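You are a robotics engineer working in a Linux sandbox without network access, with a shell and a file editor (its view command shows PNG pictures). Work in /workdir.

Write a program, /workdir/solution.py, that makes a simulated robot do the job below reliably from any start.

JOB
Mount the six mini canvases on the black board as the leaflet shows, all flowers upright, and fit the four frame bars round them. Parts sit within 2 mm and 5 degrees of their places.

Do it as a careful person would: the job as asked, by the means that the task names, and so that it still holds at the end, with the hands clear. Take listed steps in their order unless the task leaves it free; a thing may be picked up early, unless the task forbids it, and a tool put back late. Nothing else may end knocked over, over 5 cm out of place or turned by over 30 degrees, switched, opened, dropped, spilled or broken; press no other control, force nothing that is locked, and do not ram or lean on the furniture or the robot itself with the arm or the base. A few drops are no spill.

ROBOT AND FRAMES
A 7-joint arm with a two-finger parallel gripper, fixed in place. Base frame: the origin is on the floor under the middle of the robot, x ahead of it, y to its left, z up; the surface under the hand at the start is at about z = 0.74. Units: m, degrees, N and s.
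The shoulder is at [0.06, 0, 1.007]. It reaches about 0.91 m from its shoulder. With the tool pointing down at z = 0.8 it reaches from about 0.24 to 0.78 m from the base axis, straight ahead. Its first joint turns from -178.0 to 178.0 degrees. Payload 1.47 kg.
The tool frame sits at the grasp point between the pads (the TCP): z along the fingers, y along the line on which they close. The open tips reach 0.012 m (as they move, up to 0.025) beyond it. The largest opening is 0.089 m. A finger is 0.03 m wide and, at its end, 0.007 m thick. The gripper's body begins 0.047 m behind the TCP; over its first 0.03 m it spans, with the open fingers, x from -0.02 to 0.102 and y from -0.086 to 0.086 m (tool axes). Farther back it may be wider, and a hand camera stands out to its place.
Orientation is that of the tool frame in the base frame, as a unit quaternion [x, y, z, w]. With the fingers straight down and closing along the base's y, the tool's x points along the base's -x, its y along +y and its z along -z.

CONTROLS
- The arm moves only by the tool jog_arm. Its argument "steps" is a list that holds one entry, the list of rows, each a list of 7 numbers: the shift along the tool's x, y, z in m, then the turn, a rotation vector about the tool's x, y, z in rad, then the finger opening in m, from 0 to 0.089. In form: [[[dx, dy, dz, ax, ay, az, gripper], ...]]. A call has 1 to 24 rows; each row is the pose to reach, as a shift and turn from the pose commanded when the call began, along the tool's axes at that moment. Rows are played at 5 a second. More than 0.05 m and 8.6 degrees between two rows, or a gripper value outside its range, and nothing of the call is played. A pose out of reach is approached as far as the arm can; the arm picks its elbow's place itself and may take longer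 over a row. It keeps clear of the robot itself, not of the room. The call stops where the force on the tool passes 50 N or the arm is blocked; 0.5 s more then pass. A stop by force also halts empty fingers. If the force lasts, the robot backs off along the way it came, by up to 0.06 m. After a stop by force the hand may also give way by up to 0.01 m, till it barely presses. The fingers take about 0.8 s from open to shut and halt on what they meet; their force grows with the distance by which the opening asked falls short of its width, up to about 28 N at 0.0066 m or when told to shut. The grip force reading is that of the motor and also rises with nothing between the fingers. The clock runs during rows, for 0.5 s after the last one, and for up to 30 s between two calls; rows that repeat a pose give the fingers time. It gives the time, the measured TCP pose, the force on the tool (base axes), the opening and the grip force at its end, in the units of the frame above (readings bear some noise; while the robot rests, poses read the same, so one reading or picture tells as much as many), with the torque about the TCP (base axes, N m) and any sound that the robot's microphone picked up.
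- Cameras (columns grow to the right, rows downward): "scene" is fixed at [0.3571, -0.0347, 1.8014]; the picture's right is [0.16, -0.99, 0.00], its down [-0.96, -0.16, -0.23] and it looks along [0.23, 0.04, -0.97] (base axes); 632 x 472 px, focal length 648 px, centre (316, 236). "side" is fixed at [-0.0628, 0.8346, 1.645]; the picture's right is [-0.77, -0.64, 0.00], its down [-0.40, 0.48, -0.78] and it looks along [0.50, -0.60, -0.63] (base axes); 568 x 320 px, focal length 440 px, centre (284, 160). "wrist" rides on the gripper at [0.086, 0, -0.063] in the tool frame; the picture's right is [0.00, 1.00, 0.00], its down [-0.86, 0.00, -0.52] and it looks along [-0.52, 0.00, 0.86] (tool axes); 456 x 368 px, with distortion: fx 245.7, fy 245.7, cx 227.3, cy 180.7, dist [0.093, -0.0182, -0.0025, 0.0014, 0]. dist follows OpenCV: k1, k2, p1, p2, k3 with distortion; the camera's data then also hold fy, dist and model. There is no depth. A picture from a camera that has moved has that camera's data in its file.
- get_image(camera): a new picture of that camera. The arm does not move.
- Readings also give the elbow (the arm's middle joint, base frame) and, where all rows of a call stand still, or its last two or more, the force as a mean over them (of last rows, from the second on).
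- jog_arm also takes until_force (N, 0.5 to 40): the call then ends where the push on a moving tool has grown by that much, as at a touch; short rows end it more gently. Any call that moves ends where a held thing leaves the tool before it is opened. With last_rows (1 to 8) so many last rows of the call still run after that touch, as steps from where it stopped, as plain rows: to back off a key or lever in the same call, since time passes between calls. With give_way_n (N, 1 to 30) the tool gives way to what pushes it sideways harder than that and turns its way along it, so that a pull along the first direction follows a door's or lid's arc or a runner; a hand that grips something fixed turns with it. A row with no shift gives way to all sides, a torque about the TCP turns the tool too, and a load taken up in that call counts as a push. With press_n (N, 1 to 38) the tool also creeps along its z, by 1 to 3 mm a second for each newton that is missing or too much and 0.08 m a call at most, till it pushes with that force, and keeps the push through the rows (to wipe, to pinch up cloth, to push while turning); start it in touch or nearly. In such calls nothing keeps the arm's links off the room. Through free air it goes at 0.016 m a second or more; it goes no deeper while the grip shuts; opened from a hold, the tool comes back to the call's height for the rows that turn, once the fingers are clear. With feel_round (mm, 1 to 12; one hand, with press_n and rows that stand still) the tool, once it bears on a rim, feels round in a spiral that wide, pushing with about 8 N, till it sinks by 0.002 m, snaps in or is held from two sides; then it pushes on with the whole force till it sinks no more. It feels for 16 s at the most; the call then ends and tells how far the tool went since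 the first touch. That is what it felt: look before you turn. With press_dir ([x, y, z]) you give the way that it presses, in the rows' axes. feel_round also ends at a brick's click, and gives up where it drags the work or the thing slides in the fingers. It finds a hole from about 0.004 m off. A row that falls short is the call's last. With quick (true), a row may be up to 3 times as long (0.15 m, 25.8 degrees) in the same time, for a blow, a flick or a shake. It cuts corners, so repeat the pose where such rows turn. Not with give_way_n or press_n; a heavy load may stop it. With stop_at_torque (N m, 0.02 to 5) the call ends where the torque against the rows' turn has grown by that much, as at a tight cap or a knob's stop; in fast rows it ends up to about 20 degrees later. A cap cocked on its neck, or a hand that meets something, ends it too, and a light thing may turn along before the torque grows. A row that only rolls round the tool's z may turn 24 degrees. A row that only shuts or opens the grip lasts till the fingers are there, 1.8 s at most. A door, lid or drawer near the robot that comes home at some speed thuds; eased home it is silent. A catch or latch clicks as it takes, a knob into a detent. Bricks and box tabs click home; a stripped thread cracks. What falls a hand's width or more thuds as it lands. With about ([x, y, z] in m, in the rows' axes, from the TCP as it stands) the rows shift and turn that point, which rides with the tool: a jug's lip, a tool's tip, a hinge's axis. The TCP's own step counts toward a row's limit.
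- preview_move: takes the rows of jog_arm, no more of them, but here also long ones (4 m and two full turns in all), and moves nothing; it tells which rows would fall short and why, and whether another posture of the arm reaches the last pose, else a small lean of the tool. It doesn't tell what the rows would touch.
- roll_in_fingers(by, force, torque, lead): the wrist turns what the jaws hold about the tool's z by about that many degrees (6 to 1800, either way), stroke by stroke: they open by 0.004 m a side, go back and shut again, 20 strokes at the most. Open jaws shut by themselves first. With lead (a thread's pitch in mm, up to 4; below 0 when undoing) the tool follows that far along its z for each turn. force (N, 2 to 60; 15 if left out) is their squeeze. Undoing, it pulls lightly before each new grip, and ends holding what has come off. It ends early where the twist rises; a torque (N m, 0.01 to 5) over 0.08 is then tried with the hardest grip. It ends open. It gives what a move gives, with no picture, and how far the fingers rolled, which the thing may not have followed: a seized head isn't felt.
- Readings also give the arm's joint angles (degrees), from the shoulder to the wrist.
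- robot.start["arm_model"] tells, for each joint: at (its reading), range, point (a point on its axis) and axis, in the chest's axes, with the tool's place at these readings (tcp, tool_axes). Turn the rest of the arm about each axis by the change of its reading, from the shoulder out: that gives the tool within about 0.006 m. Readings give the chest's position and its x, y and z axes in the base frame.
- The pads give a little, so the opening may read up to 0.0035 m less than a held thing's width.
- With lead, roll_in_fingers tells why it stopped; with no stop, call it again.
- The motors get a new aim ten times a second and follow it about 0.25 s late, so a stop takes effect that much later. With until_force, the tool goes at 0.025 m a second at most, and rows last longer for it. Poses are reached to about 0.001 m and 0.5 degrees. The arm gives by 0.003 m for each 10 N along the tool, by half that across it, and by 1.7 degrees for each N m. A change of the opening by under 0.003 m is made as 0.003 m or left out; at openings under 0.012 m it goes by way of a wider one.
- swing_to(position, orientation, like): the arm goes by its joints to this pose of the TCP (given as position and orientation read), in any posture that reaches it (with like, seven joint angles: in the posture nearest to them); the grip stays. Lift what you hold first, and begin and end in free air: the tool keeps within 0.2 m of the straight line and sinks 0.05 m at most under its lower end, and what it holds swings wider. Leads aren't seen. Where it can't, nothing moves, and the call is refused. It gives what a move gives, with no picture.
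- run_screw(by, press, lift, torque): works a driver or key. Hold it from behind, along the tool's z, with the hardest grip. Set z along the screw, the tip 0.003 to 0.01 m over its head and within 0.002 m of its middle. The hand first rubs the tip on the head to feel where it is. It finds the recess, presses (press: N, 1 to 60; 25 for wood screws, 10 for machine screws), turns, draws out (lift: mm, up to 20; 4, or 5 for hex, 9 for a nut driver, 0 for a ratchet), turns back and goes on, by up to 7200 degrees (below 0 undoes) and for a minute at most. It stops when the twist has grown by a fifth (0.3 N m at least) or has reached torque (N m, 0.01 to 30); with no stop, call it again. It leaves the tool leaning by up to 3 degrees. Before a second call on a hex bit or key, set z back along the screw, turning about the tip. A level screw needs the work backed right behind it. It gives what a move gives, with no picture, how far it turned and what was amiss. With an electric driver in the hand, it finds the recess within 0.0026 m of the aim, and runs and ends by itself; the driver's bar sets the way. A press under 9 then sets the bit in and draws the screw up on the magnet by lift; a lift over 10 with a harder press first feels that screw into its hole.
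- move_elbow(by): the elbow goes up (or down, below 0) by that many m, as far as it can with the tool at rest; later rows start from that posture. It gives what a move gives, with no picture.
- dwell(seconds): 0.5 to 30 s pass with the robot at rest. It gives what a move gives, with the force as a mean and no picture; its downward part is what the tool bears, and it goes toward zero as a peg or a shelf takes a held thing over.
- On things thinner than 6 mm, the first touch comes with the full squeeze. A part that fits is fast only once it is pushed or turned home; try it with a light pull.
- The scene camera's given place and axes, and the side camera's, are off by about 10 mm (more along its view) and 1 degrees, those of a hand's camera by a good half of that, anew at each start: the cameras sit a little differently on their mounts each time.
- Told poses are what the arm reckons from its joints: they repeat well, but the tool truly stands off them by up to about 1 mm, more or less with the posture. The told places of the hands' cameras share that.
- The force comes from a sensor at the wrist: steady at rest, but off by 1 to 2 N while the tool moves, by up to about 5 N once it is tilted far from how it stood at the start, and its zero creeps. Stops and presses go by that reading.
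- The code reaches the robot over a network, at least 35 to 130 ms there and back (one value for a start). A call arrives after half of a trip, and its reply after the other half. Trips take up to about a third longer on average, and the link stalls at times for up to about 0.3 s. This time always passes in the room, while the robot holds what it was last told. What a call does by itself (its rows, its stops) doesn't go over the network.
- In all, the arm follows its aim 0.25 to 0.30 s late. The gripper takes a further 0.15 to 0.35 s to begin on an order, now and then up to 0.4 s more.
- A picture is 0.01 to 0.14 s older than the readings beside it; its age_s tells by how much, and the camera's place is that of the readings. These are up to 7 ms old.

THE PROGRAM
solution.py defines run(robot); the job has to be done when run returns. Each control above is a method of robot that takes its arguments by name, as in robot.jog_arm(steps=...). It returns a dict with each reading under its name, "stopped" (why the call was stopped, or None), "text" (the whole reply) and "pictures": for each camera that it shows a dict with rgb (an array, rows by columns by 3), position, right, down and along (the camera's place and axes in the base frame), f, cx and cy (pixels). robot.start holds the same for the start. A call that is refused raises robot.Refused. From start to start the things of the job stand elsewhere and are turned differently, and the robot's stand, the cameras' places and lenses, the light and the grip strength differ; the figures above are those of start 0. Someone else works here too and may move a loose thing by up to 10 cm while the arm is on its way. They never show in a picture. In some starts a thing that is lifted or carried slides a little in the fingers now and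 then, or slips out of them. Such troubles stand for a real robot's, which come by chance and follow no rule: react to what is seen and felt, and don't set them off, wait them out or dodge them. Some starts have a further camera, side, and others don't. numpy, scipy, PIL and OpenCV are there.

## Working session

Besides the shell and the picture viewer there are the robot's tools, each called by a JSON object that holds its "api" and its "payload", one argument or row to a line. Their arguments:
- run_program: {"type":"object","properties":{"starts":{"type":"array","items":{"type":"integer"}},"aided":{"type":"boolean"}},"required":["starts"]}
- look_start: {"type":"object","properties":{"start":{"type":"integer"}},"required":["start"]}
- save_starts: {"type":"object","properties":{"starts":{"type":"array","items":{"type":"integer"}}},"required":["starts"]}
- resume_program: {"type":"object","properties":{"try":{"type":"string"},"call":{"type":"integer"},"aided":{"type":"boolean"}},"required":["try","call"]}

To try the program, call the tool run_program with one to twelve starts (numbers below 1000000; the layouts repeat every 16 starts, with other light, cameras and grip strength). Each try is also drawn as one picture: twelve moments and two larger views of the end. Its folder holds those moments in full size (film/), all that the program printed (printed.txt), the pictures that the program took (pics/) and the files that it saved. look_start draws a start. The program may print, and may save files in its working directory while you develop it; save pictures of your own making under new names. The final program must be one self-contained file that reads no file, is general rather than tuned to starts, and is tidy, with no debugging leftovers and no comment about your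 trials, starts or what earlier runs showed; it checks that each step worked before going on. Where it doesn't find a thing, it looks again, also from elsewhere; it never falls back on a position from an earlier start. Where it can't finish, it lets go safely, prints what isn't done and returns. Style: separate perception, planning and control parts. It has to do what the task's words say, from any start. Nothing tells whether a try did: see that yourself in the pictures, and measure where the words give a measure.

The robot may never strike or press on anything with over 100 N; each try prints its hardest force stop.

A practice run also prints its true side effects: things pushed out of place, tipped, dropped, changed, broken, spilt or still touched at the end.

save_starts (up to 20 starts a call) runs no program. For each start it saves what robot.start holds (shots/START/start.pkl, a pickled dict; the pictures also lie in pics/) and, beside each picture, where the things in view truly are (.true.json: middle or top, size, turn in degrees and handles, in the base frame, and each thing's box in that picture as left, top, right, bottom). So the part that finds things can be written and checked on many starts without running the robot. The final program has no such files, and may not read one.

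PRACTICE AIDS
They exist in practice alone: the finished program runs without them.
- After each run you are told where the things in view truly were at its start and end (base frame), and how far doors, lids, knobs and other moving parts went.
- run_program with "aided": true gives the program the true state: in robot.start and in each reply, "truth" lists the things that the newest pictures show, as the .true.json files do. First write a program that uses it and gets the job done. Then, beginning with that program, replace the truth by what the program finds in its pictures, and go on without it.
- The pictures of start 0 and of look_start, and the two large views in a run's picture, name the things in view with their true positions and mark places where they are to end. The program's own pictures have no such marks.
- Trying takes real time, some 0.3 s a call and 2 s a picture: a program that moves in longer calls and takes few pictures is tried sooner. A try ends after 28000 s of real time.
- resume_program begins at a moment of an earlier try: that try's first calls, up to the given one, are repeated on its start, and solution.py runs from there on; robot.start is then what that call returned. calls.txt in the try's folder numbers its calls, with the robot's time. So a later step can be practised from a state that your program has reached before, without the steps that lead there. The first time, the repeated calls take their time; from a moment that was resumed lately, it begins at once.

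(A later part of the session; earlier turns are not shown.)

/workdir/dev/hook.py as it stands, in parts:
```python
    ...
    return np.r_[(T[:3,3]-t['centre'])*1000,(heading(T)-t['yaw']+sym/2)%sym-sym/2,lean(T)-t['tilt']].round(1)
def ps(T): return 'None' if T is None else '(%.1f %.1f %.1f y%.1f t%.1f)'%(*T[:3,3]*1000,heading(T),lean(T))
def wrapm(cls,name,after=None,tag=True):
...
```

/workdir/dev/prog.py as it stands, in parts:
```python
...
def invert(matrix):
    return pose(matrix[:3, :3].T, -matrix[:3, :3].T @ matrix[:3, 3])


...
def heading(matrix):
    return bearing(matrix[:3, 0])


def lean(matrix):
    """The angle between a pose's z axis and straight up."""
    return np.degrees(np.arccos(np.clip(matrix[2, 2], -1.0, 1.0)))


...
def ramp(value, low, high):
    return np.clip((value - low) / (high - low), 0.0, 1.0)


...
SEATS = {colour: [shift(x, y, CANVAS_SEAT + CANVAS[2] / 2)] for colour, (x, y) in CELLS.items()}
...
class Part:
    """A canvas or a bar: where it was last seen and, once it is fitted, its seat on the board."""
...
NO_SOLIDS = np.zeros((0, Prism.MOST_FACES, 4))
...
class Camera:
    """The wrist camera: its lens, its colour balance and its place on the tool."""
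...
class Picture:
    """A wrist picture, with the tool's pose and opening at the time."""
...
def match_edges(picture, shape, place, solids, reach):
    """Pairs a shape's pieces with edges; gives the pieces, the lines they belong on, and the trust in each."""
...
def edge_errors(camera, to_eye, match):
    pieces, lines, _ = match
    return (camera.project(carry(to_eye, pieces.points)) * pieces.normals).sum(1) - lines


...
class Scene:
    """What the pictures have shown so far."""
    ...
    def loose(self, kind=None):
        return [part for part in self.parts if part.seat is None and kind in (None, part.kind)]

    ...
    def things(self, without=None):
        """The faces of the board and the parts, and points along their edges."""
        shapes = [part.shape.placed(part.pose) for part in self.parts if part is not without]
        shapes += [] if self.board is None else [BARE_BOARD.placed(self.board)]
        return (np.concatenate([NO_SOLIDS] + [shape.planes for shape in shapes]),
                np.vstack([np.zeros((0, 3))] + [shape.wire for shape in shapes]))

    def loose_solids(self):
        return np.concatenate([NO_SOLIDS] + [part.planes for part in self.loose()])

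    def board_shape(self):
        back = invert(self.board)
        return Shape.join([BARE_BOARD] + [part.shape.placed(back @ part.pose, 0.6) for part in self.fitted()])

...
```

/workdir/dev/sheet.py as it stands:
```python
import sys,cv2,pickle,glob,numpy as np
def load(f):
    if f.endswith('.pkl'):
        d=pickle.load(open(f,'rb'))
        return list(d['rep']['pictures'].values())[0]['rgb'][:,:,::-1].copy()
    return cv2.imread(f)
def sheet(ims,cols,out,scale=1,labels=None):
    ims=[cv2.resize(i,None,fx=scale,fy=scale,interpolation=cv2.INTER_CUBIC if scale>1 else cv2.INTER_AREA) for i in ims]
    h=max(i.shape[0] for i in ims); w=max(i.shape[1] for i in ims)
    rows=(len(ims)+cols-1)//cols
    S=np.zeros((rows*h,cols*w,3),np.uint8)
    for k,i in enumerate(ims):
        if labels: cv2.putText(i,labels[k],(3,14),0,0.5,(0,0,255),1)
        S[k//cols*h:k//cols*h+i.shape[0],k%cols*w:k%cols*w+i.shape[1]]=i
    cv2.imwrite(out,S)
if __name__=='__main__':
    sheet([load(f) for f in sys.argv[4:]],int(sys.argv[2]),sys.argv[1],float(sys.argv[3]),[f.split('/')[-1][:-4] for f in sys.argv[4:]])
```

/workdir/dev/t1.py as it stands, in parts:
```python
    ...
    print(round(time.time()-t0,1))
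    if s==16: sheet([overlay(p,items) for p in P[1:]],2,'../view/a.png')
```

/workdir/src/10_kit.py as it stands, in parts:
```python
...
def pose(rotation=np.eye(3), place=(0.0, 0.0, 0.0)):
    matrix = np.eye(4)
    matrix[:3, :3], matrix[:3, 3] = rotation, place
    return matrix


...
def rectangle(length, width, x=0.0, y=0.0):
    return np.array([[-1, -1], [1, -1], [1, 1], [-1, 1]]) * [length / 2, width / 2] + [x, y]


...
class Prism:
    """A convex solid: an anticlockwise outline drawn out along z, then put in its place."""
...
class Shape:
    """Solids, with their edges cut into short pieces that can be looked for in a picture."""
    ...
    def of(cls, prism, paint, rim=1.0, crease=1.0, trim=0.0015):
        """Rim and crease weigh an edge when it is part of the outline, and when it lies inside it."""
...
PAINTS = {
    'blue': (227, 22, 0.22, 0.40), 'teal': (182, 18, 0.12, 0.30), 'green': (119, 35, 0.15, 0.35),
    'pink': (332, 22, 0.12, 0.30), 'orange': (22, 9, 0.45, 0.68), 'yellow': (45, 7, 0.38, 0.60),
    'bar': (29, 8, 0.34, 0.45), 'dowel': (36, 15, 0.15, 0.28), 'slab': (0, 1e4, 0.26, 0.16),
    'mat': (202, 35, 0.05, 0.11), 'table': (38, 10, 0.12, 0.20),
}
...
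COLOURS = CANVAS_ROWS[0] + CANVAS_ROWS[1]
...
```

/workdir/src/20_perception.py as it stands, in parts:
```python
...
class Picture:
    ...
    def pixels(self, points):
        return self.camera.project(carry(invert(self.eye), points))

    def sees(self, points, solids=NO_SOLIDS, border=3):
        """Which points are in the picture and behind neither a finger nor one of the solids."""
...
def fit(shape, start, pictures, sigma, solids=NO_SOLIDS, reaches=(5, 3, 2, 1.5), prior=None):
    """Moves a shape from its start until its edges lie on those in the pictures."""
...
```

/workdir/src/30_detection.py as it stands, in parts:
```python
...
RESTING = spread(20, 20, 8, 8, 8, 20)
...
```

```bash
cd /workdir; grep -v -e '^align' -e '^examine' -e '^release' runs/011_start1/log.txt | cut -c1-200 | awk 'NR<=62 || /long|stop|TROUBLE/' | head -120
```

```text
calibrate call 2 pic 2
  -> True (578.1 -9.1 753.7 y-170.4 t0.1) [ 0.1 -0.1  0.7 -0.4  0.1] [ 78.93  -0.03 -60.09] leaflet (795.5 -5.7 740.0 y-86.0 t0.0)
survey call 15 pic 8
   board sup 0.95 [ 0.3  -0.33  0.24] [-0.08 -0.13 -0.06]
  -> (577.7 -8.8 753.9 y-170.4 t0.1) leaflet (778.3 42.1 739.7 y-86.0 t0.0) 
    blue(669.0 285.6 751.0 y-92.6 t0.3) s101 [ 0.   0.6 -2.   0.4  0.3] 
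    teal(556.8 183.6 751.5 y62.9 t1.2) s98 [-0.2  0.6 -1.5 -0.1  1.2] 
    green(672.9 365.8 751.0 y85.3 t0.9) s61 [  -0.1    0.8   -2.  -179.7    0.9] 
    pink(691.9 199.3 751.3 y116.4 t0.3) s95 [-0.1  0.3 -1.7  0.4  0.3] 
    orange(572.8 370.3 751.5 y85.5 t0.9) s83 [-0.2  0.3 -1.5  0.5  0.9] 
    yellow(460.9 299.0 745.0 y-102.1 t1.2) s60 [-1.1 -0.  -2.   0.9  1.2] 
    short(609.4 -232.3 761.0 y179.2 t0.2) s270 [-0.6  0.7 -0.   0.2  0.2] 
    long(541.0 -188.5 760.8 y176.9 t0.2) s247 [-0.   0.5 -0.2 -0.1  0.2] 
    long(608.8 -282.2 760.7 y-0.8 t0.6) s243 [-0.2  0.8 -0.3  0.2  0.6] 
    short(580.1 -326.8 760.6 y-179.2 t0.5) s215 [ 0.1  0.2 -0.4 -0.2  0.5]
inspect call 30 pic 15 blue
  -> blue(668.8 285.2 751.5 y-92.5 t0.3) s54 [-0.2  0.2 -1.5  0.5  0.3]
pick call 34 pic 17 blue
  -> blue(668.7 285.2 751.5 y-92.6 t0.3) s54 [-0.3  0.2 -1.5  0.4  0.3] open 66.0 w 50.0 pitch 1 cost 0.0 j [-135.  -57.  147.   67.   30.   64.   14.]
insert call 48 pic 18
   stop 49 stopped in row 20: the held thing left the tool; the commanded pose is now the measured on [648.1 -41.2 817.3] [-0.1 -0.2  0.1]
  TROUBLE align the arm was stopped on its way (stopped in row 20: the held thing left the tool; the commanded pose is now the measured one)
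  TROUBLE insert the arm was stopped on its way (stopped in row 20: the held thing left the tool; the commanded pose is now the measured one)
free_hand call 49 pic 18
inspect call 50 pic 18 blue
  -> blue(649.3 -46.8 768.3 y-164.4 t10.2) s14 [  0.3   1.2  -7.7  -0.4 -12.8]
pick call 54 pic 20 blue
  TROUBLE pick the blue canvas is no longer where it was
free_hand call 56 pic 21
inspect call 57 pic 21 blue
  -> blue(649.1 -49.9 780.2 y-165.2 t9.7) s22 [  0.1  -1.9   4.2  -1.2 -13.3]
pick call 61 pic 23 blue
  -> blue(648.6 -49.7 781.0 y-165.0 t9.4) s22 [ -0.4  -1.7   5.   -1.  -13.6] open 66.0 w 50.0 pitch 9 cost 0.0 j [-147.  -47.  126.   94.   52.   66.   37.]
insert call 71 pic 24
   held sup 0.88 [ 0.11 -1.67 -7.13] [-11.48   0.14   0.9 ] [-0.5  0.6 -1.7  0.6 -0.6]
   board sup 0.89 [-0.19  0.25 -0.69] [0.12 0.05 0.04]
   held sup 0.92 [0.11 0.11 0.33] [ 0.2  -0.02  0.45] [-0.8  0.3 -1.1  0.9 -1.5]
   board sup 0.96 [-0.01  0.31  0.74] [-0.03 -0.11 -0.04]
   held sup 0.89 [ 0.11 -0.02 -0.05] [0.13 0.02 0.25] [-0.5  0.3 -0.5  1.2 -1.8]
   board sup 0.89 [-0.13  0.17 -0.19] [-0.1   0.11  0.07]
   stop 82 stopped in row 6: the force on the tool changed by as much as was asked; the commanded pos [650.2 -37.1 798.9] [-0.8  0.1  0.7]
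   held sup 0.93 [-0.03 -0.    0.04] [-0.02  0.09 -0.05] [-0.5  0.4 -1.4  0.4 -1.8]
   board sup 0.88 [ 0.13 -0.16  0.  ] [-0.   -0.    0.02]
   stop 91 stopped in row 6: the force on the tool changed by as much as was asked; the commanded pos [649.8 -36.5 798. ] [-0.8  0.7  0.1]
  -> tool (649.9 -36.7 816.9 y-81.4 t168.5)
   board sup 0.94 [-0.39  0.03  0.32] [ 0.08  0.04 -0.02]
   confirm blue True [ 0.25 -0.67 -1.12] [ 0.45  0.13 -0.35] [ 0.3  1.  -0.9  0.3  0.5]
inspect call 96 pic 29 teal
  -> teal(556.9 183.3 751.7 y63.1 t1.0) s38 [-0.1  0.3 -1.3  0.1  1. ]
pick call 100 pic 31 teal
  -> teal(556.8 183.5 751.7 y63.0 t0.3) s38 [-0.2  0.5 -1.3  0.   0.3] open 66.0 w 50.0 pitch 0 cost 0.0 j [-115.  -38.  130.  112.   38.   49.   22.]
insert call 114 pic 32
   held sup 1.00 [ 0.67 -0.01  0.65] [ 0.1  -0.05  0.16] [ 0.1 -0.4 -1.2  0.6 -0.9]
   board sup 0.77 [ 0.14 -0.13 -0.81] [-0.04 -0.08  0.03]
   held sup 1.00 [ 0.07  0.05 -0.03] [ 0.08 -0.03 -0.1 ] [-0.3  0.3 -1.3  0.5 -1. ]
   board sup 0.73 [ 0.14 -0.28  0.25] [-0.09  0.05  0.  ]
  -> tool (584.3 -52.6 809.0 y100.0 t179.9)
   board sup 0.79 [-0.23 -0.07 -0.48] [ 0.12 -0.05 -0.01]
   confirm teal True [ 0.41  0.47 -0.58] [ 0.27 -0.03  0.13] [ 0.2 -0.7 -1.5 -0.2  0.3]
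inspect call 128 pic 35 green
  -> green(673.2 364.9 752.1 y-94.7 t0.5) s47 [ 0.2 -0.1 -0.9  0.3  0.5]
pick call 133 pic 37 green
  TROUBLE pick the yellow canvas is no longer where it was
inspect call 262 pic 65 long
  -> long(541.5 -188.8 760.7 y176.8 t0.1) s168 [ 0.5  0.2 -0.3 -0.2  0.1]
pick call 266 pic 67 long
  -> long(541.7 -188.8 760.7 y176.9 t0.4) s168 [ 0.7  0.2 -0.3 -0.1  0.4] open 32.0 w 16.0 pitch 0 cost 0.0 j [-53.  32.  36. 108. -26.  48.   0.]
   stop 274 stopped in row 4: the held thing left the tool; the commanded pose is now the measured one [ 627.  -102.5  846.2] [-0.7 -0.5  0. ]
  TROUBLE align the arm was stopped on its way (stopped in row 4: the held thing left the tool; the commanded pose is now the measured one)
  TROUBLE insert the arm was stopped on its way (stopped in row 4: the held thing left the tool; the commanded pose is now the measured one)
inspect call 275 pic 68 long
  -> long(609.2 -282.6 761.4 y-0.8 t0.2) s166 [0.2 0.4 0.4 0.2 0.2]
pick call 283 pic 72 long
  -> long(609.3 -282.6 761.3 y-0.8 t0.2) s166 [0.3 0.4 0.3 0.2 0.2] open 32.0 w 16.0 pitch 0 cost 0.0 j [-47.  49.  30.  78. -26.  60. -11.]
   confirm long False [-0.37 -0.49 -2.1 ] [-0.14  0.55  0.36] [-0.7 -0.2 -1.4 -0.2  0.6]
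  TROUBLE insert the long frame bar does not seem to sit in its place
inspect call 313 pic 77 long
  -> long(563.3 88.0 769.4 y9.9 t0.2) s126 [-0.7 -0.   0.4 -0.1  0.2]
inspect call 317 pic 79 long
  -> long(567.3 -164.1 753.7 y179.9 t90.3) s148 [ 0.3 -0.1 -0.3 -0.1  0.3]
inspect call 322 pic 81 long
  -> long(567.2 -164.1 754.3 y180.0 t90.4) s146 [ 0.2 -0.1  0.3 -0.   0.4]
inspect call 327 pic 83 long
  -> long(568.0 -164.1 753.7 y179.9 t90.4) s147 [ 1.  -0.1 -0.3 -0.1  0.4]
inspect call 332 pic 85 long
  -> long(567.7 -164.1 753.6 y180.0 t90.5) s148 [ 0.7 -0.1 -0.4 -0.   0.5]
inspect call 337 pic 87 long
  -> long(567.7 -164.2 753.4 y180.0 t90.5) s148 [ 0.7 -0.2 -0.6 -0.   0.5]
inspect call 342 pic 89 long
  -> long(567.3 -164.1 754.1 y-180.0 t90.5) s146 [ 0.3 -0.1  0.1  0.   0.5]
```

```bash
cd /workdir; cat > dev/off.py <<'E'
from prog import *
import pickle,glob,time,sys
from sheet import sheet
np.set_printoptions(precision=2,suppress=True,linewidth=170)
def rundir(r): return glob.glob(f'/workdir/runs/{int(r):03d}_*')[0] if str(r).isdigit() else glob.glob(f'/workdir/runs/{r}*')[0]
def load(r,*ns,mount=None):
    out=[]; cam=None; R=rundir(r); fs=sorted(glob.glob(R+'/p*.pkl'))
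    last=pickle.load(open(fs[-1],'rb'))
    for n in ns:
        d=pickle.load(open(glob.glob(f'{R}/p{n:03d}_*.pkl')[0],'rb'))
        if cam is None:
            cam=Camera(d['shot'],d['tool']); cam.mount=last['mount'] if mount is None else d['mount']; cam.balance=d['balance']; cam.mount_doubt=.003
        p=Picture(d['shot'],cam,d['tool'],d['opening']); p.truth=d['truth']; p.d=d; p.n=n; out.append(p)
    return out
def scene_of(p):
    st=p.d['state']; sc=Scene(); sc.board,sc.table,sc.leaflet=st['board'],st['table'],st['leaflet']; sc.held=None
    for kind,T,seat,held in st['parts']:
        q=Part(kind,T); q.seat=None if seat is None else SEATS[kind][seat]; sc.parts.append(q)
        if held: sc.held=q; q.pose=p.tool@st['in_tool']
    return sc
def overlay(p,items,sc=2,solids=NO_SOLIDS):
    im=cv2.resize(np.clip(p.rgb[:,:,::-1]*255,0,255).astype(np.uint8),None,fx=sc,fy=sc,interpolation=cv2.INTER_CUBIC)
    for it in items:
        shape,T=it[:2]; so=it[2] if len(it)>2 else solids
        m=match_edges(p,shape,T,so,2.0); e=edge_errors(p.camera,invert(p.eye)@T,m)
        for px,t,er in zip(m[0].pixels,m[2],e):
            ok=t*ramp(abs(er),1.8,.7)>.5
            cv2.polylines(im,[((px+.5)*sc*16-8).astype(np.int32)],False,(0,255,0) if ok else (0,0,255),1,cv2.LINE_AA,4)
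    cv2.putText(im,str(p.n),(3,14),0,.5,(0,0,255),1)
    return im
def items_of(sc): return [(q.shape,q.pose,sc.things(without=q)[0]) for q in sc.loose()]+([] if sc.board is None else [(sc.board_shape(),sc.board,sc.loose_solids())])
def terr(T,name,truth,sym=360):
    c=[t for t in truth or [] if t['name'].startswith(name) and 'yaw' in t and 'towel' not in t['name']]
    if not c: return None
    t=min(c,key=lambda t:np.linalg.norm(T[:3,3]-t['centre']))
    return np.r_[(T[:3,3]-t['centre'])*1000,(heading(T)-t['yaw']+sym/2)%sym-sym/2,lean(T)-t['tilt']].round(1)
def ps(T): return 'None' if T is None else '(%.1f %.1f %.1f y%.1f t%.1f)'%(*T[:3,3]*1000,heading(T),lean(T))
if __name__=='__main__':
    # off.py RUN cols scale o|n pics...
    r,cols,scale,ov=sys.argv[1],int(sys.argv[2]),float(sys.argv[3]),sys.argv[4]
    P=load(r,*map(int,sys.argv[5:]))
    sheet([overlay(p,items_of(scene_of(p)) if ov=='o' else [],scale) for p in P],cols,'/workdir/view/a.png')
E
cd dev; grep -n -B3 'TROUBLE pick the yellow' ../runs/011_start1/log.txt | cut -c1-150; python3 - <<'E'
import pickle,glob
for f in sorted(glob.glob('/workdir/runs/011_start1/p*.pkl'))[:24:2]: d=pickle.load(open(f,'rb')); print(f[-18:],d['joints'].round())
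E
python3 off.py 11 3 1.2 o 21 22 23 56 57 58
```

```text
123-examine call 219 pic 54 yellow
124-  -> yellow(462.0 298.9 746.7 y-102.7 t1.4) s44 [-0.  -0.1 -0.3  0.3  1.4]
125-pick call 224 pic 56 yellow
126:  TROUBLE pick the yellow canvas is no longer where it was
1_start1/p001_.pkl [-24. -32.  26. 152.  34.  21. -25.]
p003_calibrate.pkl [-100.  -47.   99.  112.   27.   59.   71.]
p005_calibrate.pkl [-147.  -40.  132.   83.   28.   80.  -17.]
p007_calibrate.pkl [-152.  -20.  134.  111.   42.   66. -119.]
t1/p009_survey.pkl [-146.   13.  123.  131.  -18.   33.   10.]
t1/p011_survey.pkl [-134.   11.  135.  131.  -14.   33.    9.]
t1/p013_survey.pkl [-118.    9.  143.  130.  -11.   33.   11.]
1/p015_examine.pkl [-125.  -17.  157.  132.   21.    3.  -10.]
art1/p017_pick.pkl [-135.  -56.  146.   66.   30.   67.   14.]
1/p019_examine.pkl [-122.  -18.  130.  134.   37.   11.  -19.]
1/p021_examine.pkl [-147.  -21.  136.  123.   48.   21.  -44.]
art1/p023_pick.pkl [-144.  -42.  124.   99.   50.   62.   36.]
```

View /workdir/view/a.png

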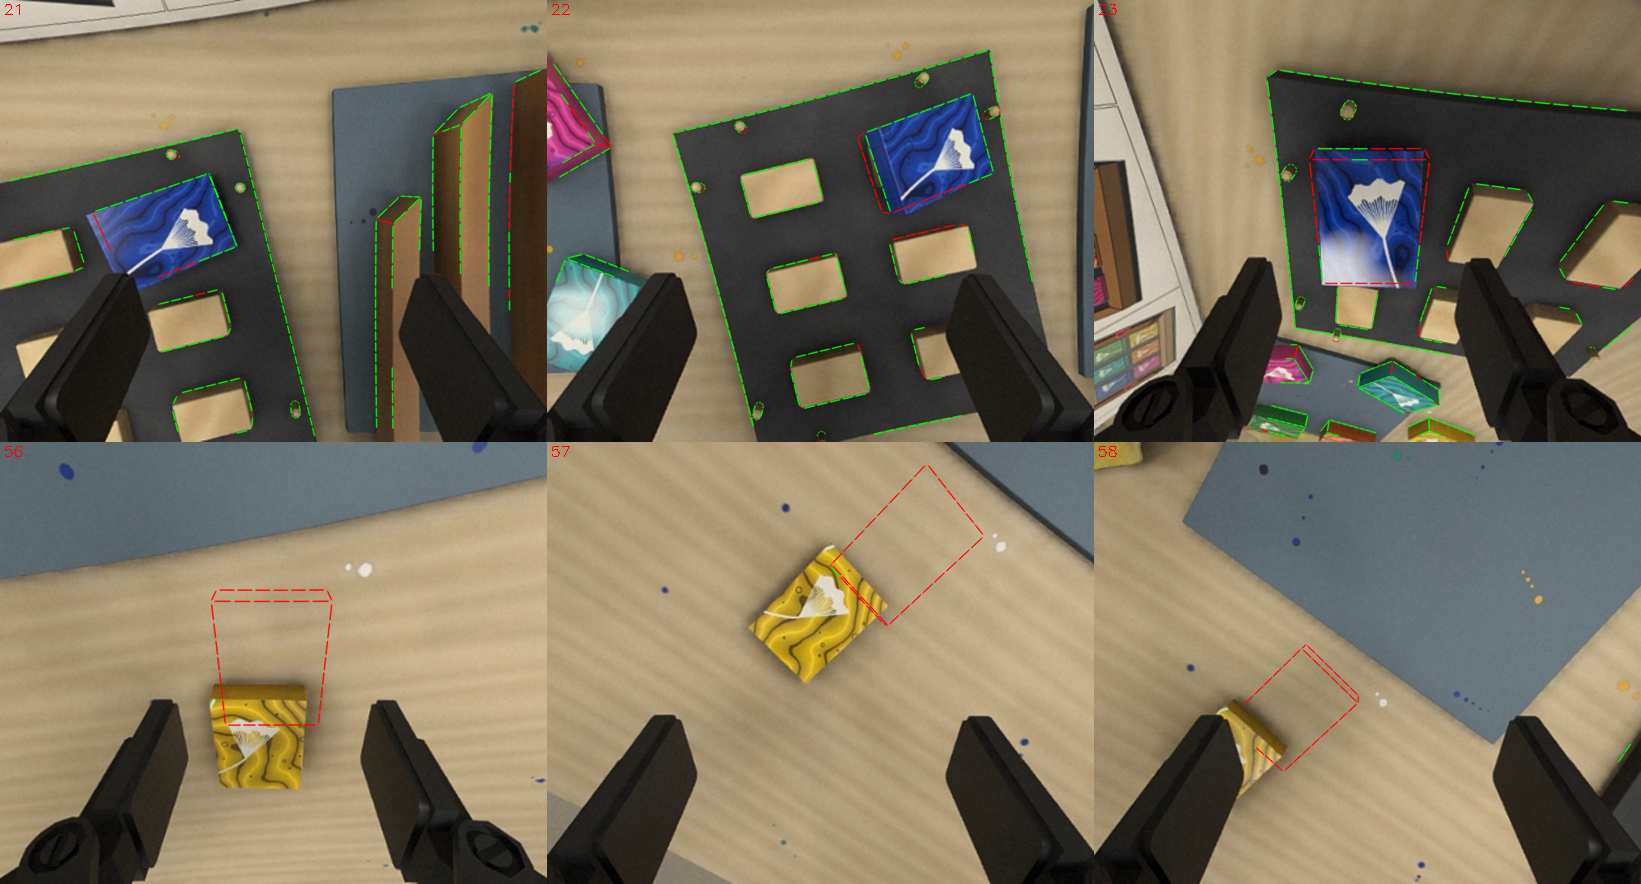

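```bash
cd /workdir/dev; cat > t3.py <<'E'
from off import *
P=load(11,*range(8,62))
for col in COLOURS:
  # pictures in which it is loose at first place
  first=[q for q in scene_of(P[8]).parts if q.kind==col][0]
  pics=[p for p in P if p.truth and (e:=terr(first.pose,col,p.truth)) is not None and np.abs(e[:2]).max()<2 and p.sees(first.wire).mean()>.9][-8:]
  best=[]
  for dw in (0,-.5,-1,-1.5):
    for h in (13,14,15):
      sh=Shape.of(Prism(rectangle(.05+dw/1e3,.07+dw/1e3),.007-h/1e3,.007),PAINTS[col],crease=.6)
      f=fit(sh,first.pose,pics,RESTING)
      es=[];ws=[]
      for p in pics:
          m=match_edges(p,sh,f.pose,NO_SOLIDS,1.5); es.append(edge_errors(p.camera,invert(p.eye)@f.pose,m)); ws.append(m[0].weights*m[2])
      es=np.concatenate(es); ws=np.concatenate(ws)
      best.append((round(float(np.average(np.minimum(abs(es),1),weights=ws)),3),dw,h,round(f.pose[2,3]*1e3,1),round(f.support,2)))
  print(col,len(pics),sorted(best)[:3],best[1])
p=P[29-8]; q=[q for q in scene_of(P[31-8]).parts if q.kind=='teal'][0]
ims=[]
for p in (P[29-8],P[30-8],P[31-8]):
    c=p.pixels(q.pose[:3,3]); im=overlay(p,[(q.shape,q.pose)],4); x,y=(c*4).astype(int); ims.append(im[max(y-260,0):y+260,max(x-260,0):x+260])
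sheet(ims,3,'../view/a.png')
E
python3 t3.py
```

```text
blue 6 [(0.247, 0, 13, np.float64(751.4), np.float64(0.97)), (0.265, -0.5, 14, np.float64(751.7), np.float64(0.97)), (0.276, 0, 14, np.float64(751.5), np.float64(0.97))] (0.276, 0, 14, np.float64(751.5), np.float64(0.97))
teal 7 [(0.276, -0.5, 14, np.float64(752.0), np.float64(0.96)), (0.303, -0.5, 13, np.float64(751.8), np.float64(0.95)), (0.325, 0, 13, np.float64(751.7), np.float64(0.94))] (0.349, 0, 14, np.float64(751.9), np.float64(0.93))
green 2 [(0.26, -0.5, 15, np.float64(752.7), np.float64(0.97)), (0.27, -0.5, 14, np.float64(752.6), np.float64(0.97)), (0.331, -0.5, 13, np.float64(752.6), np.float64(0.97))] (0.359, 0, 14, np.float64(752.4), np.float64(0.96))
pink 8 [(0.335, -0.5, 14, np.float64(752.0), np.float64(0.93)), (0.348, 0, 13, np.float64(751.6), np.float64(0.93)), (0.355, -0.5, 15, np.float64(752.1), np.float64(0.92))] (0.355, 0, 14, np.float64(751.8), np.float64(0.92))
orange 7 [(0.305, 0, 13, np.float64(751.9), np.float64(0.99)), (0.324, 0, 14, np.float64(752.1), np.float64(0.99)), (0.348, -0.5, 14, np.float64(752.3), np.float64(0.98))] (0.324, 0, 14, np.float64(752.1), np.float64(0.99))
yellow 5 [(0.279, -0.5, 13, np.float64(745.8), np.float64(0.84)), (0.316, -1, 14, np.float64(746.5), np.float64(0.84)), (0.316, -0.5, 14, np.float64(746.3), np.float64(0.81))] (0.414, 0, 14, np.float64(746.2), np.float64(0.82))
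```

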